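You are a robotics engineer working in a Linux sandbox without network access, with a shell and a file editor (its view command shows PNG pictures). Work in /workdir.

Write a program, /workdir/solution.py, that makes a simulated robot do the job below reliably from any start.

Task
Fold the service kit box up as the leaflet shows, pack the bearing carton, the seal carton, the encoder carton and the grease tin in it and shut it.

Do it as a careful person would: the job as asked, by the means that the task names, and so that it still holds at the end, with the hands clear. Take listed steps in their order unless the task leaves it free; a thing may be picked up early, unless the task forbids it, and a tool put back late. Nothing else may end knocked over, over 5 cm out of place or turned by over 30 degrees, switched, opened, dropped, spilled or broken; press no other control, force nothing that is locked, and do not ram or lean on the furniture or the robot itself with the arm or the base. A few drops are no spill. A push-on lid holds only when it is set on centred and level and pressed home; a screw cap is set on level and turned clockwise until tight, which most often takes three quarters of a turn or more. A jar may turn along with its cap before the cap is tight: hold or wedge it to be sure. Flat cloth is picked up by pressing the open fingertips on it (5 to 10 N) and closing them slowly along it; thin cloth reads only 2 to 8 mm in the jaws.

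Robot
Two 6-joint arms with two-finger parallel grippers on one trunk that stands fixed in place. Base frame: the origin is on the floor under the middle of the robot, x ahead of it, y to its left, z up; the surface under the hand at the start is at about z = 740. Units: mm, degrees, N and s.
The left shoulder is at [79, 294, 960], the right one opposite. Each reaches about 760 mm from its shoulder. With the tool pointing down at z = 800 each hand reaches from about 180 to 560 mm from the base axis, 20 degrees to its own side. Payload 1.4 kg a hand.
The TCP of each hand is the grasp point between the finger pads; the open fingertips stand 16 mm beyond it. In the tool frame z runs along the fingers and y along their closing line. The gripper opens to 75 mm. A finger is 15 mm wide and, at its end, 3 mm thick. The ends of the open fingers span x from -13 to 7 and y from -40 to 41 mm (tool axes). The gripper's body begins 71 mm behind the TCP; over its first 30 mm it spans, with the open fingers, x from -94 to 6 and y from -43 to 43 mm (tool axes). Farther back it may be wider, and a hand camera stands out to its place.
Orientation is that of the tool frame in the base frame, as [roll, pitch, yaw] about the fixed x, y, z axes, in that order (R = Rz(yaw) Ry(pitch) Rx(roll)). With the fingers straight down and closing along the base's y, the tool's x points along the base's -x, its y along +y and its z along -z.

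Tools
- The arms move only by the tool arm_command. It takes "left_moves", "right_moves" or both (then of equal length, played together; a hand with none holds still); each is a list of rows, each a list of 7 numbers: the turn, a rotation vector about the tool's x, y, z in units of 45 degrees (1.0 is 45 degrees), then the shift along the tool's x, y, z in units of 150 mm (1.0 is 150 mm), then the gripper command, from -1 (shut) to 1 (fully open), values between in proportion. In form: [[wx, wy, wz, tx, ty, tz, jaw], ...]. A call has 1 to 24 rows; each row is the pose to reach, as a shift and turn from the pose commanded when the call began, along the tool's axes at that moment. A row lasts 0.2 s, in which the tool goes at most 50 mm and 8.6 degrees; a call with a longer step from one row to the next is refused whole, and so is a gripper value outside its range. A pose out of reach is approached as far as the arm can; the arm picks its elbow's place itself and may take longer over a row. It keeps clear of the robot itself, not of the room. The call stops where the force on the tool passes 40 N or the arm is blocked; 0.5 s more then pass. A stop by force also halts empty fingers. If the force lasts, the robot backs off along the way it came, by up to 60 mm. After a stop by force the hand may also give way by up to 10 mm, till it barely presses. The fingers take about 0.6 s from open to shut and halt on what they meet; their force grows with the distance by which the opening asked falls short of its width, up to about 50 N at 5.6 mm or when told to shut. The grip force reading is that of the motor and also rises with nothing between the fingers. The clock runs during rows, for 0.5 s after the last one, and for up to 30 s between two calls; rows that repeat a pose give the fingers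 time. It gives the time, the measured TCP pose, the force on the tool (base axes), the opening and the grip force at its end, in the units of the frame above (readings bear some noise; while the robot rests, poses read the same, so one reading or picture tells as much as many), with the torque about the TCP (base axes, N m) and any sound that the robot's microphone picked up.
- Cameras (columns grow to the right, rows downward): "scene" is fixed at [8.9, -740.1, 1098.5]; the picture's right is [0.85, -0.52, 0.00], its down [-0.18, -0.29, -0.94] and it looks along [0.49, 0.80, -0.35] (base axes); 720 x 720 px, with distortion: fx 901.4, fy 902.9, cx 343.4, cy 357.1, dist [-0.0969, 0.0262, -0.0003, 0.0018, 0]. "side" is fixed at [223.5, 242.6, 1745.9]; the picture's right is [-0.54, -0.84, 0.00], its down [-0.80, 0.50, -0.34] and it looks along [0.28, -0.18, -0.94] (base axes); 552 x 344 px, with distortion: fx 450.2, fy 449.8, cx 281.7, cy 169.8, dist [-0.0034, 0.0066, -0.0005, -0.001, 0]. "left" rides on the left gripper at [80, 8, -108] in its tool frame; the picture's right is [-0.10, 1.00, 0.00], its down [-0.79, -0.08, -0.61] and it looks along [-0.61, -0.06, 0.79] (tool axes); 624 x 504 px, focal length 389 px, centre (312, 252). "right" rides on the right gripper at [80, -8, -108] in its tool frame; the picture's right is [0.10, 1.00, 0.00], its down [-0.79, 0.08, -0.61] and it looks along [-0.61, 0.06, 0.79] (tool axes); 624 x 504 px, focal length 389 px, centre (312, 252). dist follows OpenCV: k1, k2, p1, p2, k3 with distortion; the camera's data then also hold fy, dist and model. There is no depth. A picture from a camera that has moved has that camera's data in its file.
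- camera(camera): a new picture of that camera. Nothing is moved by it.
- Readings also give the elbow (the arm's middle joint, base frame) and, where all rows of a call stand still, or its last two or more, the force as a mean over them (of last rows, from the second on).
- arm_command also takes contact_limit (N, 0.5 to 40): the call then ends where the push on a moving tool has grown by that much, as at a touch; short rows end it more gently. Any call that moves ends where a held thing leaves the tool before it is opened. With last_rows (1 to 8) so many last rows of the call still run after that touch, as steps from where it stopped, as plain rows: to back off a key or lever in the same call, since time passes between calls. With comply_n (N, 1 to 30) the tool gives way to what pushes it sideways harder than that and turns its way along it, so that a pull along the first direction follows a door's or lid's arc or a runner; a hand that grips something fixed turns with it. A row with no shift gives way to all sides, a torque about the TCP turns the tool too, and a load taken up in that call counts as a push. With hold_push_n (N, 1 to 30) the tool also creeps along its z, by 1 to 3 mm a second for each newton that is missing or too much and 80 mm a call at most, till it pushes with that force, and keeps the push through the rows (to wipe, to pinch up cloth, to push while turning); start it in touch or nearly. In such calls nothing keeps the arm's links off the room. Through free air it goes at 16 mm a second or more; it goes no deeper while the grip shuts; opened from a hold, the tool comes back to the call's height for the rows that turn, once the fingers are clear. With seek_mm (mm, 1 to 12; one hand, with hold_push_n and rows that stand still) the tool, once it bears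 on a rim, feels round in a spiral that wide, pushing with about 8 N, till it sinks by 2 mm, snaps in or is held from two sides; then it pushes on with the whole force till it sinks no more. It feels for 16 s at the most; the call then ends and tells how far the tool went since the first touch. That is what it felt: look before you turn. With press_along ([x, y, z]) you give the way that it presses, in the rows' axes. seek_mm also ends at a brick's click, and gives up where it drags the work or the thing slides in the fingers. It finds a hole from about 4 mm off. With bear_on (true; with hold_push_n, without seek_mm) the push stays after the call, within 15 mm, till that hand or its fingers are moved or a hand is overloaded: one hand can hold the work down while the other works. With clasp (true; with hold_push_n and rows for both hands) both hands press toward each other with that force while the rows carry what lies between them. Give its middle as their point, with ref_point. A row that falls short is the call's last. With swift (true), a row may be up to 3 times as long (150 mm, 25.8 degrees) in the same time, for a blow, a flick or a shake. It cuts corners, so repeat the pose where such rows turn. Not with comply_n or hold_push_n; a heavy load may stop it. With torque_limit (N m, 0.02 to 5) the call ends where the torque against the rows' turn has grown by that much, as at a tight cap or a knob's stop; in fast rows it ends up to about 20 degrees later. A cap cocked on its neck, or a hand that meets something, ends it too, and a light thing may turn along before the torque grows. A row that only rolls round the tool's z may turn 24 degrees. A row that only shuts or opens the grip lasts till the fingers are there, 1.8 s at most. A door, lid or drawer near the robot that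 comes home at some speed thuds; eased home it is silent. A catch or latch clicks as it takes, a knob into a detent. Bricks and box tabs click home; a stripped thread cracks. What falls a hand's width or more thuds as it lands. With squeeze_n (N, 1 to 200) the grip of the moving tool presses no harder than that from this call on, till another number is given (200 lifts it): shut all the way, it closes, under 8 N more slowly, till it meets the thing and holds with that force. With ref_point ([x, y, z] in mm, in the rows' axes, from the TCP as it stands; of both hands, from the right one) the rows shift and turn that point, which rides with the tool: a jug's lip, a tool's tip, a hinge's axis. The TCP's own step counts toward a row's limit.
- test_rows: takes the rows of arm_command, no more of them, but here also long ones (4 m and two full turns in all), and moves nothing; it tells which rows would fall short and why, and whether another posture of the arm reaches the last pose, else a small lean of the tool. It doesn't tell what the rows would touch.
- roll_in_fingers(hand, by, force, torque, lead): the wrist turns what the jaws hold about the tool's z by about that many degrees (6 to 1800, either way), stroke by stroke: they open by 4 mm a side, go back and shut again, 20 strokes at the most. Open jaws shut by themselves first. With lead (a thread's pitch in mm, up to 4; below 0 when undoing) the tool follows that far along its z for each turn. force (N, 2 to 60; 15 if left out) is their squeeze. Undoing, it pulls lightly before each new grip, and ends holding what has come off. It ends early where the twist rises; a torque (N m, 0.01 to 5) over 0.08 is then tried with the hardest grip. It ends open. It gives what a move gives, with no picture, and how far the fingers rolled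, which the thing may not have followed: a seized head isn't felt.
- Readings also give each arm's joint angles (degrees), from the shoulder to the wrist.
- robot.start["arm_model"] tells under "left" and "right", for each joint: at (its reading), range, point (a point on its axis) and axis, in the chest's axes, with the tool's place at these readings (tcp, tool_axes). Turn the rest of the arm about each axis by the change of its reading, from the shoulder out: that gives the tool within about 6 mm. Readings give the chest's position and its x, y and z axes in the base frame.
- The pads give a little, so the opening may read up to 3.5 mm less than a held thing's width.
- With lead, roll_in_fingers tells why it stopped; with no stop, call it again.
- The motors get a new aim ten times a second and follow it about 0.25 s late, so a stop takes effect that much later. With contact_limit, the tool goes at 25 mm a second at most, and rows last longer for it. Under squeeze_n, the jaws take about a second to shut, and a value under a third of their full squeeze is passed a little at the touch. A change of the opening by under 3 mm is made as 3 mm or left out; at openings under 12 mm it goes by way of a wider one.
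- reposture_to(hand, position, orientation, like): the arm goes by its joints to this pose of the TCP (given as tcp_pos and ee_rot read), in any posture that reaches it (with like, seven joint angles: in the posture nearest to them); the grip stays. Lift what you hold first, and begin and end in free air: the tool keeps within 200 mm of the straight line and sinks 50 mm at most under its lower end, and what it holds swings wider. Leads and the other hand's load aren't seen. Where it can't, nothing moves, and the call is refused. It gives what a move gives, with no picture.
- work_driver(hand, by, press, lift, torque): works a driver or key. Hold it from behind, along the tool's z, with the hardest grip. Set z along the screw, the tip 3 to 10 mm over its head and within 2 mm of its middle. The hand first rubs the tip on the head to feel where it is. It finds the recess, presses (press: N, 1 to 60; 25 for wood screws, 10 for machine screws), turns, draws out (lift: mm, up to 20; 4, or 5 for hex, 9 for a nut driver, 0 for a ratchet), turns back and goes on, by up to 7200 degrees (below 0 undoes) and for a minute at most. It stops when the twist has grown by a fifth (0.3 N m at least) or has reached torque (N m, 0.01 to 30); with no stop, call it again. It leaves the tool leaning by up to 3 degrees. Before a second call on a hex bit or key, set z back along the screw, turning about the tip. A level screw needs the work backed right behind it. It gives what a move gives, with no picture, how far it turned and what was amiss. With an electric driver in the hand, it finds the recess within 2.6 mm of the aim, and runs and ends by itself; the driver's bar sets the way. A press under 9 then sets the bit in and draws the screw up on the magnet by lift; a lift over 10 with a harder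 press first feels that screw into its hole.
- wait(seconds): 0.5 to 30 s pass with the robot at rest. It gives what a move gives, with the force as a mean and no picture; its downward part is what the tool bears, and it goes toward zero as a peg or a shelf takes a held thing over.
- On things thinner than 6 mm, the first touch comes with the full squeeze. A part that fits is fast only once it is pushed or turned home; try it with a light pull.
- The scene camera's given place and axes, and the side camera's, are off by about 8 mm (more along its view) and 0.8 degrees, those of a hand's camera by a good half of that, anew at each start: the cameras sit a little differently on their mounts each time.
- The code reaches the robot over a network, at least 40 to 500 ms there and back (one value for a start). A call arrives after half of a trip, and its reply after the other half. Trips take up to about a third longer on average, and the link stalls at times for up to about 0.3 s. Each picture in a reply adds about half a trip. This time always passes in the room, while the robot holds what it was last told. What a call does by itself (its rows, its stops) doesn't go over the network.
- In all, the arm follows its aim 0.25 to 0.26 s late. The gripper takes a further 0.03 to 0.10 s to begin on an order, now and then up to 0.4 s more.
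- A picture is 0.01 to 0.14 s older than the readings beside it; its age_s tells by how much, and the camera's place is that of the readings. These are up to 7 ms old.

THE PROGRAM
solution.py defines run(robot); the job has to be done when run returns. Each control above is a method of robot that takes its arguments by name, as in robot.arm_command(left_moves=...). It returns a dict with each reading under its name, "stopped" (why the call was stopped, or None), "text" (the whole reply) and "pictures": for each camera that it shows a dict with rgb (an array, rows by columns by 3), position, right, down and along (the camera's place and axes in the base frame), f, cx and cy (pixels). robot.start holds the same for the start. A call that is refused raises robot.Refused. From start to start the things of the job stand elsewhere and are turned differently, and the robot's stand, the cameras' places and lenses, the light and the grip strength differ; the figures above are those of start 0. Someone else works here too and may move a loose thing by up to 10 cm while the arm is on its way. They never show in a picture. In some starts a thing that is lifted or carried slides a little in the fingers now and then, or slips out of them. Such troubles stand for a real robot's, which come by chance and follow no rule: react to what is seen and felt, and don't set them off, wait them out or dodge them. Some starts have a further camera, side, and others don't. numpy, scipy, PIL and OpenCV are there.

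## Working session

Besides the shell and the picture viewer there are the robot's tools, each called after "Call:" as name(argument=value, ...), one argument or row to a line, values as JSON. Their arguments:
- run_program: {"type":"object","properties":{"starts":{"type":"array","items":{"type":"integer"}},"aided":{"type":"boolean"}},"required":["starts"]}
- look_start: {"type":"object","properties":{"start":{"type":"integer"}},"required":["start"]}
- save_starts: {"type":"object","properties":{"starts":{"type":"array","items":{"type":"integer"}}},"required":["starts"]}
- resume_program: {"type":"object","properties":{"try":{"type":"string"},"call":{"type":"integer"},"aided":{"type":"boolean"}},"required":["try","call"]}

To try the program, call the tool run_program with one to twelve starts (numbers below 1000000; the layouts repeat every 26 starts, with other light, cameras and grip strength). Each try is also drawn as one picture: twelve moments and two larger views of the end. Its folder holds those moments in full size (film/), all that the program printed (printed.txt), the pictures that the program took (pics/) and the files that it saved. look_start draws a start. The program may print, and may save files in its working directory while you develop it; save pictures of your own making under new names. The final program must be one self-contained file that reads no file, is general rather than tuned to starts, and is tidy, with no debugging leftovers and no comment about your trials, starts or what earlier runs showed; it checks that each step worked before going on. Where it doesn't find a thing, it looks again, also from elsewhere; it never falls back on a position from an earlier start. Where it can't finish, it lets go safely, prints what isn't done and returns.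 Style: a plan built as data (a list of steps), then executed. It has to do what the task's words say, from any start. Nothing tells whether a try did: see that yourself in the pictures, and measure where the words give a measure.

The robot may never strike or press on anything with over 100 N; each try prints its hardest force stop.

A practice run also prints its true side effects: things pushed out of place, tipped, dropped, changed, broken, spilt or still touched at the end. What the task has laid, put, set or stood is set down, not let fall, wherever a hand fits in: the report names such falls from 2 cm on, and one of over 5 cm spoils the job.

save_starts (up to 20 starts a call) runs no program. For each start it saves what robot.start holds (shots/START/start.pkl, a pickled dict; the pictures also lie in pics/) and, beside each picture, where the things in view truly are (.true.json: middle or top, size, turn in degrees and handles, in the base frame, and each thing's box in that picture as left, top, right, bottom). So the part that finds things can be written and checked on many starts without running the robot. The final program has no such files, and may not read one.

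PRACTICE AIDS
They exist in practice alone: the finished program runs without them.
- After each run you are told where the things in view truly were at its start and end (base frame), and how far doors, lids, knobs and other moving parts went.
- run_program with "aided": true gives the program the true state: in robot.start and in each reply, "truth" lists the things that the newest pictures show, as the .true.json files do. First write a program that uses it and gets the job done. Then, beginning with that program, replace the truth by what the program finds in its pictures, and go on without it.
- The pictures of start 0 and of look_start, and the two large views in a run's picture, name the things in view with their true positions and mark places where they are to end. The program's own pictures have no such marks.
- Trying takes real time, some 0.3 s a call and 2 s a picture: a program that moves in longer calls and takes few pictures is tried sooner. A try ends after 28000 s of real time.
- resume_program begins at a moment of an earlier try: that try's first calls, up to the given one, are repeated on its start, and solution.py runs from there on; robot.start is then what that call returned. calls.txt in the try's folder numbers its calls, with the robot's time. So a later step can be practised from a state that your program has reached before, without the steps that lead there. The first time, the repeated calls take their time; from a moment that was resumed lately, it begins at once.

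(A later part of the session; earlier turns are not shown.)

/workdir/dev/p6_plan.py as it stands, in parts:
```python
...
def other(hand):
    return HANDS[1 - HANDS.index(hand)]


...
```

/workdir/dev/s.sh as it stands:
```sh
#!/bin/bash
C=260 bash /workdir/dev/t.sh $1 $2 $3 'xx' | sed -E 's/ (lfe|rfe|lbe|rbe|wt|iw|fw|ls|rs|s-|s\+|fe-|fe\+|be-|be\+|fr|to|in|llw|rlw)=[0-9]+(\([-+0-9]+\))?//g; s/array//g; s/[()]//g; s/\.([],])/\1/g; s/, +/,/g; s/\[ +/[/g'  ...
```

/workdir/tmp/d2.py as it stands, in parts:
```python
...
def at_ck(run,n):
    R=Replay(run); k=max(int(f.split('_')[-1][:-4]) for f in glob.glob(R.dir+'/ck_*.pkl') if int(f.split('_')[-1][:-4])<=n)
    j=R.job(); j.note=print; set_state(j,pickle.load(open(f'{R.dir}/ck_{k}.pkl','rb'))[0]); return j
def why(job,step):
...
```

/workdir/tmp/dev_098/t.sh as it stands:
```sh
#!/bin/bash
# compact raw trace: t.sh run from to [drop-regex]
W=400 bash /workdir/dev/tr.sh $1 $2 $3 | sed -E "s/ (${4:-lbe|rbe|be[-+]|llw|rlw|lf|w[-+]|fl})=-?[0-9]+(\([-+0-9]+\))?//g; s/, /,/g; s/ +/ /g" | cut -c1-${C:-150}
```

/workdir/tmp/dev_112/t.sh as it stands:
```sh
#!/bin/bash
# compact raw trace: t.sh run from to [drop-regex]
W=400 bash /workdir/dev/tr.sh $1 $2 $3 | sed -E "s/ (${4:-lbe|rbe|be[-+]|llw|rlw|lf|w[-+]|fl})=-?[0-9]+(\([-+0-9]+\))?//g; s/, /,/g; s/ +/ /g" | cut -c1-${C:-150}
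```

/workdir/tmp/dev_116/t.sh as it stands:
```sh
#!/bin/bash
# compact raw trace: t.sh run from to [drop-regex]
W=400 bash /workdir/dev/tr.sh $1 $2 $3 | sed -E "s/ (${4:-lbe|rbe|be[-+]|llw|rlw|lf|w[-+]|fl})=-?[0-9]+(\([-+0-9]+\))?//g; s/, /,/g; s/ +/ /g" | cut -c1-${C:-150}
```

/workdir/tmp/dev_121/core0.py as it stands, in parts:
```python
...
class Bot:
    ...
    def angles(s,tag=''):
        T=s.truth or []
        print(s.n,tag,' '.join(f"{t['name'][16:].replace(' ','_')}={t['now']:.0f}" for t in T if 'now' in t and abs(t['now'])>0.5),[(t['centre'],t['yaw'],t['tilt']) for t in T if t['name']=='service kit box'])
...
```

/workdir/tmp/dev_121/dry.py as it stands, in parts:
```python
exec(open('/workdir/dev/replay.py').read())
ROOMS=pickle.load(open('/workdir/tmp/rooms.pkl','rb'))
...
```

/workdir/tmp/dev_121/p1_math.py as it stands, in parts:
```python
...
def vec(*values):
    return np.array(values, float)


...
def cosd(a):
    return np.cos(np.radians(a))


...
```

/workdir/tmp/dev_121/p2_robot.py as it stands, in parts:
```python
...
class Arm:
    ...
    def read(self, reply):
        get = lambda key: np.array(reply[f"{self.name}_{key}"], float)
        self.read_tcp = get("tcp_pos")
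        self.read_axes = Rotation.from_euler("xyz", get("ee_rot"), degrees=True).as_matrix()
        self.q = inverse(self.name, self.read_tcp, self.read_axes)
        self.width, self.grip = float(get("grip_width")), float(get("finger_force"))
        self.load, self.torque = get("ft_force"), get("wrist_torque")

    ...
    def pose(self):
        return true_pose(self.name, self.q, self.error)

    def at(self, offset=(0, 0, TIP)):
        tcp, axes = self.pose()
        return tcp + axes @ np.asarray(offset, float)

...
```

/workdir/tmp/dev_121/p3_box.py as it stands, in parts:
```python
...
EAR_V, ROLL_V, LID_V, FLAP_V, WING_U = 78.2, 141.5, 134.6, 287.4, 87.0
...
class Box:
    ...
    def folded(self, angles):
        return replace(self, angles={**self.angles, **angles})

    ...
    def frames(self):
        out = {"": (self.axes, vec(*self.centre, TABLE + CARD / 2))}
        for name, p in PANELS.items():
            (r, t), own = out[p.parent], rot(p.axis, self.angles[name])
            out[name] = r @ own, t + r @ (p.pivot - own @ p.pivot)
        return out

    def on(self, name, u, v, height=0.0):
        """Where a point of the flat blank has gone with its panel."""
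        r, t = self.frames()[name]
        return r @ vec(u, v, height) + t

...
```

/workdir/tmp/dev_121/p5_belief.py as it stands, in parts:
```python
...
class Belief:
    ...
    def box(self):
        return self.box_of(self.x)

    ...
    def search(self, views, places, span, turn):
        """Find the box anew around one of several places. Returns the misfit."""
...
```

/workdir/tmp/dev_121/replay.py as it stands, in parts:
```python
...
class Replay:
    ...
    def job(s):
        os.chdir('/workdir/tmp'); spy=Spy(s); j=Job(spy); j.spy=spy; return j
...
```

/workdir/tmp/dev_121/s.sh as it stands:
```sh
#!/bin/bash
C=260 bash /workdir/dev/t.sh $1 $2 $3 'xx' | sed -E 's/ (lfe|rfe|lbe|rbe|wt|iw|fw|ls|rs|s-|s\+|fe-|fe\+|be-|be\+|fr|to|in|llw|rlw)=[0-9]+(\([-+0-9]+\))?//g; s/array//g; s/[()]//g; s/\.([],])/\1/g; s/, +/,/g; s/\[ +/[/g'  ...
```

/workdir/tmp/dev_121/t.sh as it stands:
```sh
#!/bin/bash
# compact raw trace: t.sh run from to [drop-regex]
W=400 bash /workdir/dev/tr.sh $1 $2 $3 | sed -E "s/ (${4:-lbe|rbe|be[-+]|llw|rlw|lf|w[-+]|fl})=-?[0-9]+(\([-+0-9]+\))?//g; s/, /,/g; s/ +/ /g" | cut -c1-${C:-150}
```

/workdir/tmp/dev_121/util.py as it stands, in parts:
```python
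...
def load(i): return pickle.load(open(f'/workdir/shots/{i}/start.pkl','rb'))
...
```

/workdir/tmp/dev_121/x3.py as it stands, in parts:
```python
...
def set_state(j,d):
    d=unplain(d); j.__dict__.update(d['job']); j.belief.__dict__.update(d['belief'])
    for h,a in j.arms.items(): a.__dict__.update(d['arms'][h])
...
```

View /workdir/tmp/o.png

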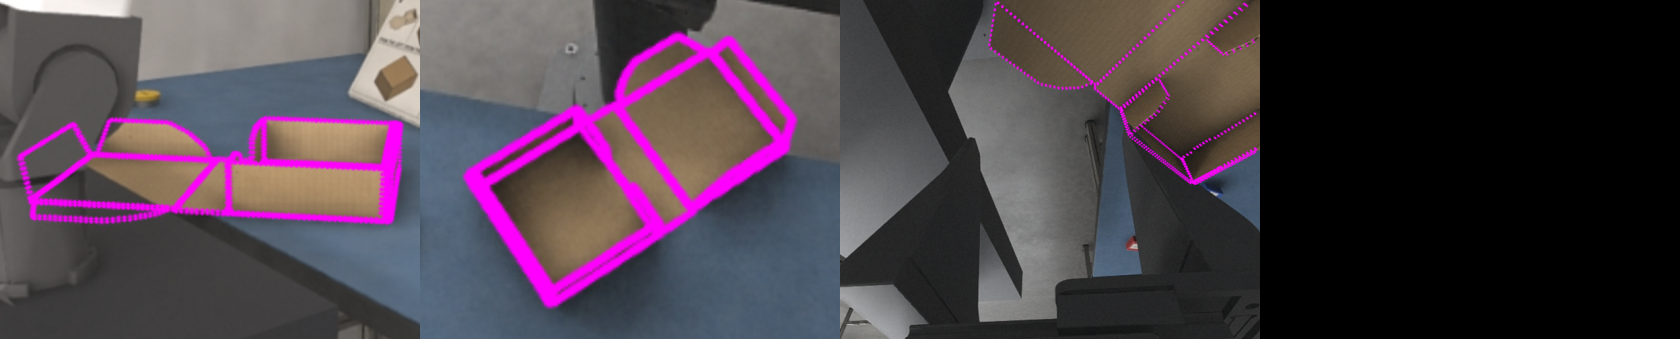

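```bash
cd /workdir; n=$(grep -m1 "== shut" runs/121_start23/trace.txt | cut -d' ' -f1); bash dev/s.sh 121_start23 $n $((n+125)) | cut -c1-175; bash dev/br.sh 121_start23 | grep "wing\|flap" | cut -c1-150 | head
```

```text
908 look rs [[-1,1,0]] [98,0,234,0] box 456,-79,1 d-5,-7,0.2 ba=32 li=-0 w-=91 w+=92 fl=62 
908 == shut lid ['left',0,-1,10,0.5,'right',[],0.1]
910 look r [[-1,1,-1]] [37,9] box 456,-80,2 d-5,-8,0.5 ba=32 li=-0 w-=91 w+=92 fl=62 
918 look l [[-2,-4,0]] [0,41,212,1,620,1] box 457,-76,1 d-4,-6,0.4 ba=32 li=-0 w-=91 w+=92 fl=62 
926 slope 135 [-1. 6. -10] [-7. 3. 5] l=45 bw=90 lf=62 @461,-69,1
928 slope 144 [-2. 6. -10] [4. 0. 1] l=54 bw=90 lf=62 @461,-69,1
929 slope 150 [-3. 6. -9] [-1. 2. 4] l=62 bw=90 lf=62 @461,-69,1
931 look r ba,li [[1,2,0]] [64,1,245,0] box 456,-77,1 d-5,-8,0.3 ba=90 li=62 w-=91 w+=92 fl=62 
935 tuck 152 76 [[-1,-2,-4],[-2,-1,4]] [[6,-2,-1],[2,-0,2]] l=64 bw=90 lf=72 @461,-69,1
936 tuck 153 88 [[-1,-2,-5],[-1,-1,3]] [[4,-4,-1],[4,1,2]] l=66 bw=90 lf=87 @461,-69,1
937 tuck 154 100 [[-2,-5,-9],[2,-1,5]] [[0,-5,2],[3,1,0]] l=74 bw=86 lf=89 @460,-67,1
938 tuck 154 108 [[-1,-4,-9],[4,-2,6]] [[-4,-6,4],[-2,4,0]] l=76 bw=86 lf=81 @458,-64,1
939 tuck 154 108 [[-0,-4,-6],[4,-3,7]] [[-2,-4,2],[-3,4,-0]] l=77 bw=86 lf=78 @458,-62,1
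940 tuck 158 108 [[-1,-4,-8],[4,-4,4]] [[0,-5,6],[-3,4,2]] l=79 bw=86 lf=77 @458,-62,1
941 tuck 162 107 [[-1,-6,-14],[3,-6,2]] [[-1,-6,7],[-3,6,4]] l=79 bw=86 lf=76 @458,-62,1
942 tuck 166 104 [[-1,-7,-19],[3,-7,-1]] [[-4,-7,12],[-4,7,6]] l=79 bw=86 lf=76 @458,-62,1
943 tuck 168 103 [[-1,-8,-19],[3,-7,-3]] [[-3,-7,11],[-5,10,9]] l=79 bw=86 lf=76 @458,-62,1
944 tuck 171 96 [[-1,-10,-18],[2,-8,-5]] [[-4,-3,10],[-3,10,12]] l=78 bw=87 lf=77 @458,-62,1
950 look rl ba,li [[2,8,1],[-4,8,0]] [42,12,25,11,112,17] box 458,-85,-1 d-7,-6,0.4 ba=74 li=56-8 w-=90 w+=92 fl=52+35 
950 TROUBLE shut lid Trouble'it did not stay shut'
960 look ssr ba,li [[-3,-3,0]] [275,27,522,0,191,35] box 461,-83,-1 d-4,-4,0.1 ba=51 li=50 w-=90 w+=92 fl=52+8 
962 == shut lid ['left',0,-1,10,0.2,'right',[],0.1]
966 look r [[1,4,-1]] [42,15,172,25,522,3] box 460,-87,-1 d-5,-8,0.1 ba=51 li=50 w-=90 w+=92 fl=52+7 
974 look l [[0,-2,0]] [19,30,178,22,512,3] box 459,-85,-1 d-6,-8,0.0 ba=51 li=50 w-=90 w+=92 fl=52+7 
979 slope 135 [2. 6. -24] [-5. 5. 10] l=56 bw=73 lf=52 @469,-81,-1
981 slope 144 [0. 10. -23] [-5. 2. 10] l=76 bw=86 lf=52 @469,-81,-1
982 slope 150 [-1. 10. -23] [-4. 2. 11] l=86 bw=88 lf=52 @469,-81,-1
984 look r ba,li [[-4,5,-1]] [128,6,246,0] box 463,-90,-1 d-6,-9,-0.3 ba=88+4 li=86-4 w-=89+3 w+=92 fl=52+7 
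986 tuck 152 76 [[1,-2,-0],[0,11,-24]] [[2,-1,-2],[-4,3,12]] l=84 bw=90 lf=52 @470,-81,-2
987 tuck 153 88 [[1,-0,-2],[1,12,-25]] [[3,-3,-0],[-3,3,11]] l=84 bw=90 lf=52 @470,-81,-2
988 tuck 154 100 [[2,4,-2],[1,11,-26]] [[5,-8,-1],[-2,4,14]] l=84 bw=90 lf=55 @470,-81,-2
989 tuck 154 108 [[2,6,-2],[0,11,-27]] [[-2,-11,3],[3,2,11]] l=84 bw=90 lf=54 @470,-81,-2
990 tuck 154 108 [[1,5,-2],[-0,10,-26]] [[-1,-14,5],[-1,5,14]] l=85 bw=89 lf=53 @470,-81,-2
991 tuck 158 108 [[1,4,-2],[-1,8,-29]] [[-3,-14,6],[-2,7,17]] l=85 bw=89 lf=52 @470,-80,-2
992 tuck 162 107 [[1,3,-1],[-1,7,-33]] [[-3,-16,8],[-4,9,17]] l=85 bw=89 lf=52 @471,-80,-2
993 tuck 166 104 [[0,2,-2],[-1,6,-37]] [[-10,-10,6],[-6,9,19]] l=84 bw=90 lf=56 @471,-80,-2
994 tuck 168 103 [[0,1,-2],[-2,6,-38]] [[-5,-12,5],[-4,9,22]] l=84 bw=90 lf=56 @471,-80,-2
995 tuck 171 96 [[-0,-2,-1],[-3,5,-40]] [[-3,-10,6],[-9,10,23]] l=84 bw=90 lf=56 @471,-80,-2
995 TROUBLE shut lid Trouble'the flap did not go in'
996 ! let up left [1. 7. 64] [1. -0. 2]
1005 look ssr ba,li [[-4,-17,1]] [271,0,520,3,175,23] box 466,-67,2 d-4,-5,0.6 ba=50 li=51 w-=89+3 w+=92 fl=52+3 
1007 == shut lid ['left',0,-1,10,0.2,'right',[],0.1]
1009 look r [[1,3,0]] [43,5] box 465,-70,2 d-5,-8,0.7 ba=50 li=51 w-=89+3 w+=92 fl=52+3 
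1017 look l [[0,0,0]] [23,25,188,1,506,3] box 464,-70,2 d-6,-9,0.6 ba=50 li=51 w-=89+3 w+=92 fl=52+3 
1022 slope 135 [-1. 2. -22] [-8. 9. 8] l=56 bw=71 lf=52 @476,-69,1
1024 slope 144 [-4. 6. -24] [-1. 3. 10] l=56 bw=74 lf=52 @483,-87,1
1025 slope 150 [-5. 6. -24] [-2. 4. 11] l=56 bw=75 lf=52 @483,-87,1
1027 look r ba,li [[-11,15,0]] [48,69,155,3] box 476,-84,1 d-7,3,0.0 ba=75+9 li=56-8 w-=91 w+=91 fl=52+3 
1031 tuck 152 76 [[2,-5,-3],[7,1,22]] [[1,-1,0],[-4,1,2]] l=86 bw=87 lf=52 @482,-85,1
1032 tuck 153 88 [[3,-12,-10],[8,1,16]] [[1,0,1],[-4,1,-0]] l=81 bw=88 lf=52 @482,-85,1
1033 tuck 154 100 [[5,-15,-11],[7,1,9]] [[2,-0,1],[-6,3,1]] l=74 bw=88 lf=52 @482,-85,1
502 pinch wing+  (L,(250,-1,0),52,2.2) -> 22 @384,-38,16 be+=83(+5) t=1038
518 pinch wing+  (L,(250,-1,0),52,2.1) -> 41 @384,-40,16 be+=83(+5) t=1061
534 fold wing+  (L,(228,-1,0),0.5) -> 69 @384,-40,16 be+=83(+5) t=1087
555 fold wing+  (L,(228,-1,0),0.5) -> 93(-3) {575 awkward pinch wing- 20.0 to [455. -80.] 15.0} @455,-78,16  t=1154
588 pinch wing-  (L,(228,1,15),40,1.0) -> 17(-4) @452,-78,16  t=1179
605 pinch wing-  (L,(228,1,15),40,1.0) -> 25 @451,-78,17  t=1203
622 pinch wing-  (L,(205,1,15),40,1.0) -> 32 @451,-78,16  t=1226
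638 fold wing-  (L,(250,1,15),0.4) -> 65 @453,-79,15  t=1251
659 fold wing-  (L,(250,1,30),0.6) -> 92 @453,-78,15  t=1278
679 pinch flap  (L,(-30,-1,15),40,1.0) -> 16(-3) @453,-75,15  t=1302
```

```bash
cd /workdir; for s in 16 18 20 24 6 7; do n=$(grep -m1 "== shut" runs/121_start$s/trace.txt | cut -d' ' -f1); echo "-- $s"; bash dev/s.sh 121_start$s $n $((n+125)) | grep "look r* *l* *ba,li\|tuck 1[56]" | head -8 | cut -c1-125; done
```

```text
-- 16
970 look r ba,li [[0,2,0]] [77,0,269,0] box 404,-45,-1 d-8,-3,0.0 ba=90 li=60 w-=90 w+=93 fl=70 
974 tuck 152 76 [[-2,-3,-6],[1,-0,3]] [[-0,-1,2],[-1,2,2]] bw=90 l=62 lf=72 @412,-42,-1
975 tuck 153 88 [[-1,-4,-6],[1,-0,2]] [[-4,-1,1],[-0,2,2]] bw=90 l=62 lf=93 @412,-42,-1
976 tuck 154 100 [[-1,-5,-6],[1,-0,2]] [[-4,-4,2],[1,2,3]] bw=85 l=70 lf=103 @413,-42,-1
977 tuck 154 108 [[3,-5,-2],[1,0,1]] [[-2,-4,1],[-2,3,3]] bw=85 l=70 lf=115 @413,-42,-1
978 tuck 154 108 [[5,-5,-0],[1,0,1]] [[-1,-2,-2],[-2,3,2]] bw=85 l=69 lf=116 @413,-42,-1
979 tuck 158 108 [[5,-6,-1],[1,-0,-3]] [[-5,-2,1],[3,3,3]] bw=86 l=68 lf=118 @413,-42,-1
980 tuck 162 107 [[3,-5,-1],[1,-1,-4]] [[-3,-0,1],[-2,3,4]] bw=88 l=68 lf=119 @413,-42,-1
-- 18
963 look r ba,li [[-1,1,0]] [86,2,208,0] box 433,-4,-0 d-5,2,-0.1 ba=90 li=63 w-=94 w+=95 fl=62 
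966 tuck 152 76 [[-1,-3,-6],[0,1,2]] [[1,-2,1],[2,0,1]] l=64 lf=67 bw=90 @438,-6,0
967 tuck 153 88 [[-1,-3,-5],[1,-0,2]] [[0,-2,1],[-0,1,1]] l=67 lf=82 bw=89 @438,-6,0
968 tuck 154 100 [[-2,-5,-8],[2,-0,2]] [[-0,-5,3],[-0,3,2]] l=73 lf=92 bw=85 @438,-5,0
969 tuck 154 108 [[0,-3,-5],[3,-1,2]] [[3,-7,1],[-1,4,2]] l=73 lf=106 bw=86 @438,-4,0
970 tuck 154 108 [[4,-3,2],[3,-1,2]] [[-1,-5,1],[-1,5,3]] l=73 lf=109 bw=86 @438,-4,0
971 tuck 158 108 [[3,-5,-0],[2,-2,-1]] [[0,-3,1],[-3,5,5]] l=73 lf=112 bw=86 @438,-4,0
972 tuck 162 107 [[4,-6,-0],[1,-2,-2]] [[0,-2,2],[-1,6,5]] l=75 lf=116 bw=86 @439,-5,1
-- 20
1049 look r ba,li [[-2,1,0]] [60,13,333,1] box 382,-81,-16 d1,-2,-0.1 ba=90 li=60-3 w-=90 w+=90 fl=68+5 
1052 tuck 152 76 [[1,-0,-3],[1,0,3]] [[-5,-1,1],[0,0,2]] lf=72 l=62 bw=90 @381,-79,-16
1053 tuck 153 88 [[-1,-3,-4],[2,-1,3]] [[0,-3,0],[-4,2,1]] lf=92 l=67 bw=88 @381,-79,-16
1054 tuck 154 100 [[-4,-2,-6],[3,-1,3]] [[-1,-5,2],[-0,3,2]] lf=97 l=72 bw=85 @381,-76,-16
1055 tuck 154 108 [[1,-2,-3],[3,-1,3]] [[-1,-5,0],[-4,6,3]] lf=111 l=72 bw=85 @381,-76,-15
1056 tuck 154 108 [[2,-2,-1],[2,-1,2]] [[-1,-4,2],[-1,4,2]] lf=112 l=72 bw=85 @381,-76,-15
1057 tuck 158 108 [[-1,-5,-2],[2,-3,-1]] [[-2,-3,1],[1,4,2]] lf=116 l=72 bw=86 @382,-76,-15
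1058 tuck 162 107 [[-0,-5,-3],[2,-2,-3]] [[-0,-1,0],[-2,6,5]] lf=116 l=71 bw=87 @382,-77,-15
-- 24
965 look l ba,li [[1,0,0]] [47,24,235,4] box 480,-39,165 d-4,3,0.2 ba=90 li=60 w-=94 w+=88 fl=61 
968 tuck 152 76 [[-1,1,-6],[1,-0,4]] [[11,1,0],[4,0,0]] bw=90 l=63 lf=71 @484,-43,165
969 tuck 153 88 [[-1,2,-5],[1,0,4]] [[-5,4,-0],[-3,-4,3]] bw=89 l=65 lf=85 @484,-43,165
970 tuck 154 100 [[1,7,-10],[3,1,3]] [[-9,6,1],[-1,-4,1]] bw=85 l=72 lf=92 @483,-47,165
971 tuck 154 108 [[-1,5,-11],[3,1,3]] [[10,6,2],[-2,-5,2]] bw=85 l=72 lf=93 @482,-48,165
972 tuck 154 108 [[-1,4,-8],[3,1,3]] [[6,6,3],[-1,-4,1]] bw=85 l=72 lf=94 @482,-48,165
973 tuck 158 108 [[7,8,6],[3,2,-0]] [[10,2,-2],[-3,-3,2]] bw=86 l=72 lf=116 @482,-48,165
974 tuck 162 107 [[9,9,5],[3,1,-3]] [[-5,4,2],[-3,-5,5]] bw=88 l=70 lf=121 @483,-48,165
-- 6
997 look l ba,li [[-1,3,0]] [59,0,306,0] box 430,41,165 d-13,-1,1.2 ba=90-3 li=61+3 w-=93 w+=88 fl=62 
1001 tuck 152 76 [[1,-0,1],[0,1,3]] [[2,1,1],[-2,-3,1]] bw=90 l=62 lf=77 @443,42,164
1002 tuck 153 88 [[3,4,-3],[-0,-0,1]] [[5,3,-1],[1,-1,1]] bw=89 l=63 lf=96 @443,42,164
1003 tuck 154 100 [[-1,7,-11],[0,-1,1]] [[5,5,1],[0,-4,3]] bw=85 l=70 lf=100 @443,42,164
1004 tuck 154 108 [[2,7,-4],[0,-1,0]] [[3,5,2],[-1,-4,2]] bw=85 l=70 lf=116 @443,42,164
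1005 tuck 154 108 [[4,6,1],[0,-1,0]] [[-2,2,-0],[-2,-4,1]] bw=85 l=70 lf=117 @443,42,164
1006 tuck 158 108 [[5,6,1],[1,0,-3]] [[-2,1,1],[-1,-4,5]] bw=86 l=69 lf=117 @443,42,164
1007 tuck 162 107 [[2,4,-1],[0,-0,-5]] [[-3,2,1],[-2,-5,4]] bw=90 l=66 lf=116 @443,42,164
-- 7
1021 look l ba,li [[-1,2,-1]] [39,0,274,0] box 482,-35,167 d-2,2,-0.5 ba=90 li=61 w-=93 w+=89 fl=67 
1025 tuck 152 76 [[1,2,-4],[-1,1,3]] [[-2,1,0],[0,-2,2]] bw=90 l=63 lf=71 @484,-37,167
1026 tuck 153 88 [[0,4,-6],[-0,1,3]] [[4,2,2],[-0,-1,4]] bw=90 l=64 lf=88 @484,-37,167
1027 tuck 154 100 [[1,7,-9],[1,0,2]] [[-4,5,2],[-2,-3,1]] bw=85 l=72 lf=97 @483,-39,166
1028 tuck 154 108 [[0,5,-7],[1,0,2]] [[-4,7,2],[2,-3,2]] bw=85 l=72 lf=104 @483,-39,166
1029 tuck 154 108 [[2,3,-1],[1,0,2]] [[-9,5,0],[-1,-3,2]] bw=85 l=72 lf=106 @483,-39,166
1030 tuck 158 108 [[4,5,-0],[1,1,-1]] [[1,4,1],[-2,-4,2]] bw=86 l=72 lf=112 @483,-39,166
1031 tuck 162 107 [[6,7,1],[2,2,-3]] [[2,3,0],[-5,-6,6]] bw=86 l=72 lf=115 @483,-39,166
```

```bash
cd /workdir; cat > tmp/t10.py <<'EOF'
exec(open('/workdir/dev/replay.py').read())
import re
for run in sys.argv[1:]:
    R=Replay(run); L=[l for l in open(R.dir+'/trace.txt') if ' tuck ' in l][:7]; n0=int(L[0].split()[0])
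    k=max(int(f.split('_')[-1][:-4]) for f in glob.glob(R.dir+'/ck_*.pkl') if int(f.split('_')[-1][:-4])<=n0)
    j=R.job(); d,T=pickle.load(open(f'{R.dir}/ck_{k}.pkl','rb')); set_state(j,d); box=j.box
    front='right' if cosd(box.yaw)>0 else 'left'; rear=other(front); print(run,k,n0)
    c0=None
    for l in [None]+L:
        n=int(l.split()[0]) if l else n0-1
        g=lambda x:float(re.search(' '+x+r'=(\d+)',l)[1])
        if l:
            c=vec(*map(float,l.split('@')[1].split(',')[:2])); c0=c if c0 is None else c0
            b=replace(box,centre=box.centre+c-c0).folded({'back':g('bw'),'lid':g('l'),'flap':g('lf')})
        else: b=box
        out=''
        for h,pan,offs,v0 in((front,'flap',[(-5,0,16),(6,0,16),(-13,0,6)],FLAP_V),(rear,'lid',[(0,37,16),(0,-37,16)],LID_V)):
            a=j.arms[h]; a.read(R.log[n][2]); r,t=b.frames()[pan]
            out+=' '.join('r%.0f g%.0f'%(((a.at(o)-t)@r)[1]-v0,-((a.at(o)-t)@r)[2]-1.5) for o in offs)+' | '
        print(n,'%.0f %.0f %.0f'%tuple(b.angles[x] for x in('back','lid','flap')),out,'tip v,z',((j.arms[front].at((-5,0,16))-b.at(0,0))@b.axes)[1:].round(),'hinge',((b.on('flap',0,FLAP_V)-b.at(0,0))@b.axes)[1:].round(),'lean %.0f'%np.degrees(np.arccos(-j.arms[front].pose()[1][2,2])))
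EOF
python3 tmp/t10.py 121_start23 121_start7 121_start16 121_start24
```

```text
121_start23 931 935
934 92 60 62 r43 g7 r53 g4 r38 g20 | r-17 g-13 r55 g1 |  tip v,z [-96. 105.] hinge [-56. 122.] lean 54
935 90 64 72 r23 g-2 r34 g-3 r17 g9 | r-15 g-16 r57 g1 |  tip v,z [-72. 102.] hinge [-56. 118.] lean 54
936 90 66 87 r19 g-4 r30 g-3 r10 g5 | r-14 g-17 r57 g2 |  tip v,z [-64.  96.] hinge [-58. 114.] lean 55
937 86 74 89 r8 g-6 r19 g-4 r-2 g2 | r-8 g-22 r62 g2 |  tip v,z [-57.  95.] hinge [-58. 104.] lean 56
938 86 76 81 r3 g-6 r14 g-5 r-6 g3 | r-7 g-23 r63 g2 |  tip v,z [-57.  94.] hinge [-60.  99.] lean 57
939 86 77 78 r4 g-6 r15 g-5 r-5 g4 | r-6 g-23 r64 g2 |  tip v,z [-59.  91.] hinge [-61.  96.] lean 57
940 86 79 77 r4 g-6 r15 g-5 r-4 g4 | r-5 g-23 r64 g4 |  tip v,z [-61.  85.] hinge [-62.  91.] lean 58
941 86 79 76 r5 g-6 r16 g-6 r-3 g4 | r-6 g-25 r63 g1 |  tip v,z [-61.  84.] hinge [-62.  91.] lean 60
121_start7 1021 1025
1024 89 62 69 r44 g10 r55 g7 r39 g21 | r58 g-0 r-15 g-14 |  tip v,z [-93. 105.] hinge [-52. 125.] lean 54
1025 90 63 71 r22 g-2 r33 g-4 r16 g9 | r58 g0 r-15 g-15 |  tip v,z [-70. 105.] hinge [-55. 121.] lean 54
1026 90 64 88 r20 g-5 r30 g-4 r10 g4 | r57 g1 r-15 g-15 |  tip v,z [-62.  99.] hinge [-56. 118.] lean 55
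1027 85 72 97 r13 g-5 r24 g-2 r2 g2 | r64 g0 r-7 g-19 |  tip v,z [-55.  97.] hinge [-54. 111.] lean 56
1028 85 72 104 r15 g-6 r25 g-1 r4 g0 | r64 g1 r-7 g-19 |  tip v,z [-53.  95.] hinge [-54. 111.] lean 57
1029 85 72 106 r21 g-5 r31 g0 r9 g1 | r64 g0 r-7 g-19 |  tip v,z [-54.  90.] hinge [-54. 111.] lean 56
1030 86 72 112 r29 g-4 r38 g2 r17 g-0 | r64 g1 r-8 g-19 |  tip v,z [-54.  80.] hinge [-56. 109.] lean 56
1031 86 72 115 r39 g-3 r48 g4 r27 g1 | r64 g-1 r-7 g-21 |  tip v,z [-53.  70.] hinge [-56. 109.] lean 57
121_start16 970 974
973 89 61 71 r45 g10 r55 g8 r39 g22 | r-15 g-13 r58 g-1 |  tip v,z [-92. 107.] hinge [-50. 128.] lean 54
974 90 62 72 r21 g-1 r32 g-3 r15 g10 | r-15 g-15 r58 g-1 |  tip v,z [-69. 109.] hinge [-53. 123.] lean 55
975 90 62 93 r21 g-4 r32 g-2 r12 g5 | r-15 g-15 r58 g-1 |  tip v,z [-60. 103.] hinge [-53. 123.] lean 55
976 85 70 103 r18 g-4 r29 g-0 r7 g2 | r-9 g-18 r63 g-0 |  tip v,z [-53.  97.] hinge [-52. 116.] lean 56
977 85 70 115 r23 g-4 r32 g2 r10 g0 | r-9 g-17 r63 g-0 |  tip v,z [-50.  93.] hinge [-52. 116.] lean 57
978 85 69 116 r27 g-3 r36 g3 r15 g1 | r-9 g-17 r64 g-1 |  tip v,z [-50.  91.] hinge [-51. 118.] lean 57
979 86 68 118 r36 g-1 r45 g5 r24 g3 | r-8 g-18 r64 g-1 |  tip v,z [-51.  82.] hinge [-52. 118.] lean 57
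980 88 68 119 r41 g-0 r50 g6 r29 g3 | r-10 g-20 r62 g-2 |  tip v,z [-54.  72.] hinge [-56. 114.] lean 58
121_start24 965 968
967 89 62 61 r47 g8 r57 g3 r43 g20 | r61 g-3 r-12 g-15 |  tip v,z [-94. 111.] hinge [-50. 127.] lean 54
968 90 63 71 r20 g1 r31 g-1 r14 g12 | r58 g-1 r-15 g-16 |  tip v,z [-71. 109.] hinge [-55. 121.] lean 54
969 89 65 85 r19 g-3 r29 g-2 r10 g7 | r58 g-1 r-14 g-17 |  tip v,z [-63. 102.] hinge [-55. 118.] lean 55
970 85 72 92 r10 g-3 r21 g-1 r-0 g5 | r65 g-0 r-6 g-20 |  tip v,z [-56. 101.] hinge [-54. 111.] lean 56
971 85 72 93 r9 g-4 r20 g-1 r-1 g4 | r66 g-1 r-5 g-21 |  tip v,z [-56. 101.] hinge [-54. 111.] lean 56
972 85 72 94 r12 g-4 r23 g-2 r2 g3 | r66 g-1 r-6 g-20 |  tip v,z [-56.  98.] hinge [-54. 111.] lean 56
973 86 72 116 r34 g-3 r42 g4 r21 g1 | r65 g-0 r-6 g-21 |  tip v,z [-53.  75.] hinge [-56. 109.] lean 57
974 88 70 121 r43 g0 r51 g7 r30 g2 | r65 g-1 r-6 g-21 |  tip v,z [-53.  66.] hinge [-58. 109.] lean 57
```

```bash
cd /workdir; ls; ls dev tmp | head -150; wc -l dev/p*.py dev/dbg.py dev/x3.py; cat dev/mk.sh; cat tmp/full.txt
```

```text
dev
old
old2
pics
runs
shots
solution.py
start0
tmp
dev:
br.sh
cal1.py
cal2.py
cal3.py
calls.py
coll.py
core0.py
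dbg.py
dry.py
ed.py
exp0.py
fake.py
kin0.py
lg.py
mk.sh
mk0.sh
old_shape.py
p1_math.py
p1b_shape.py
p2_robot.py
p3_box.py
p4_see.py
p5_belief.py
p5b_find.py
p6_plan.py
p7_job.py
p7a_slide.py
p7b_fold.py
p7c_hem.py
p7d_lid.py
p7e_pack.py
p7f_main.py
r.sh
replay.py
s.sh
sheet.py
snaps.py
t.sh
tr.sh
util.py
vis.py
x1.py
x2.py
x3.py

tmp:
022_start17.pkl
022_start43.pkl
a.png
all0.png
all1.png
b1.txt
b2.txt
belief_17.pkl
belief_43.pkl
bev.py
body.txt
c2.py
c3.py
c4.py
ck_102.pkl
ck_116.pkl
ck_118.pkl
ck_152.pkl
ck_159.pkl
ck_166.pkl
ck_174.pkl
ck_194.pkl
ck_206.pkl
ck_233.pkl
ck_242.pkl
ck_25.pkl
ck_259.pkl
ck_334.pkl
ck_358.pkl
ck_365.pkl
ck_366.pkl
ck_368.pkl
ck_372.pkl
ck_379.pkl
ck_38.pkl
ck_382.pkl
ck_385.pkl
ck_406.pkl
ck_421.pkl
ck_425.pkl
ck_435.pkl
ck_442.pkl
ck_460.pkl
ck_486.pkl
ck_487.pkl
ck_584.pkl
ck_590.pkl
ck_591.pkl
ck_592.pkl
ck_601.pkl
ck_604.pkl
ck_607.pkl
ck_608.pkl
ck_615.pkl
ck_616.pkl
ck_619.pkl
ck_62.pkl
ck_624.pkl
ck_627.pkl
ck_75.pkl
ck_76.pkl
ck_77.pkl
ck_89.pkl
col.png
col.py
d.py
d1.py
d2.py
dev_092
dev_093
dev_096
dev_098
dev_112
dev_116
dev_119
dev_121
e.py
e1.py
e2.py
f1.py
f17
full.txt
lay.png
lay.py
leaf19.png
leaf21.png
log.pkl
map.py
o.png
o0
o1
ov.png
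ov.py
p4_old.py
p5_old.py
p5b_old.py
prof.py
rect.png
rooms.pkl
rooms0.pkl
rooms1.pkl
s.png
s1.png
   137 dev/p1_math.py
    44 dev/p1b_shape.py
   192 dev/p2_robot.py
   134 dev/p3_box.py
   206 dev/p4_see.py
   216 dev/p5_belief.py
    51 dev/p5b_find.py
   160 dev/p6_plan.py
   393 dev/p7_job.py
   124 dev/p7a_slide.py
   231 dev/p7b_fold.py
   237 dev/p7c_hem.py
   194 dev/p7d_lid.py
   136 dev/p7e_pack.py
    73 dev/p7f_main.py
    33 dev/dbg.py
    59 dev/x3.py
  2620 total
cd /workdir; (cat dev/p1_math.py dev/p1b_shape.py dev/p2_robot.py dev/p3_box.py dev/p4_see.py dev/p5_belief.py dev/p5b_find.py dev/p6_plan.py dev/p7*.py dev/dbg.py dev/x3.py; echo; echo "def work(job):"; sed 's/^/    /'; cat <<G
def run(robot):
    spy=Spy(robot); job=Aided(spy)
    try: work(job)
    except Trouble as e: spy.say('TROUBLE',e)
    finally: spy.dump()
G
) > solution.py
job.survey()
job.spy.say('LEFT',[str(s) for s in carry_out(job,make_plan(job))])
job.let_go()
```

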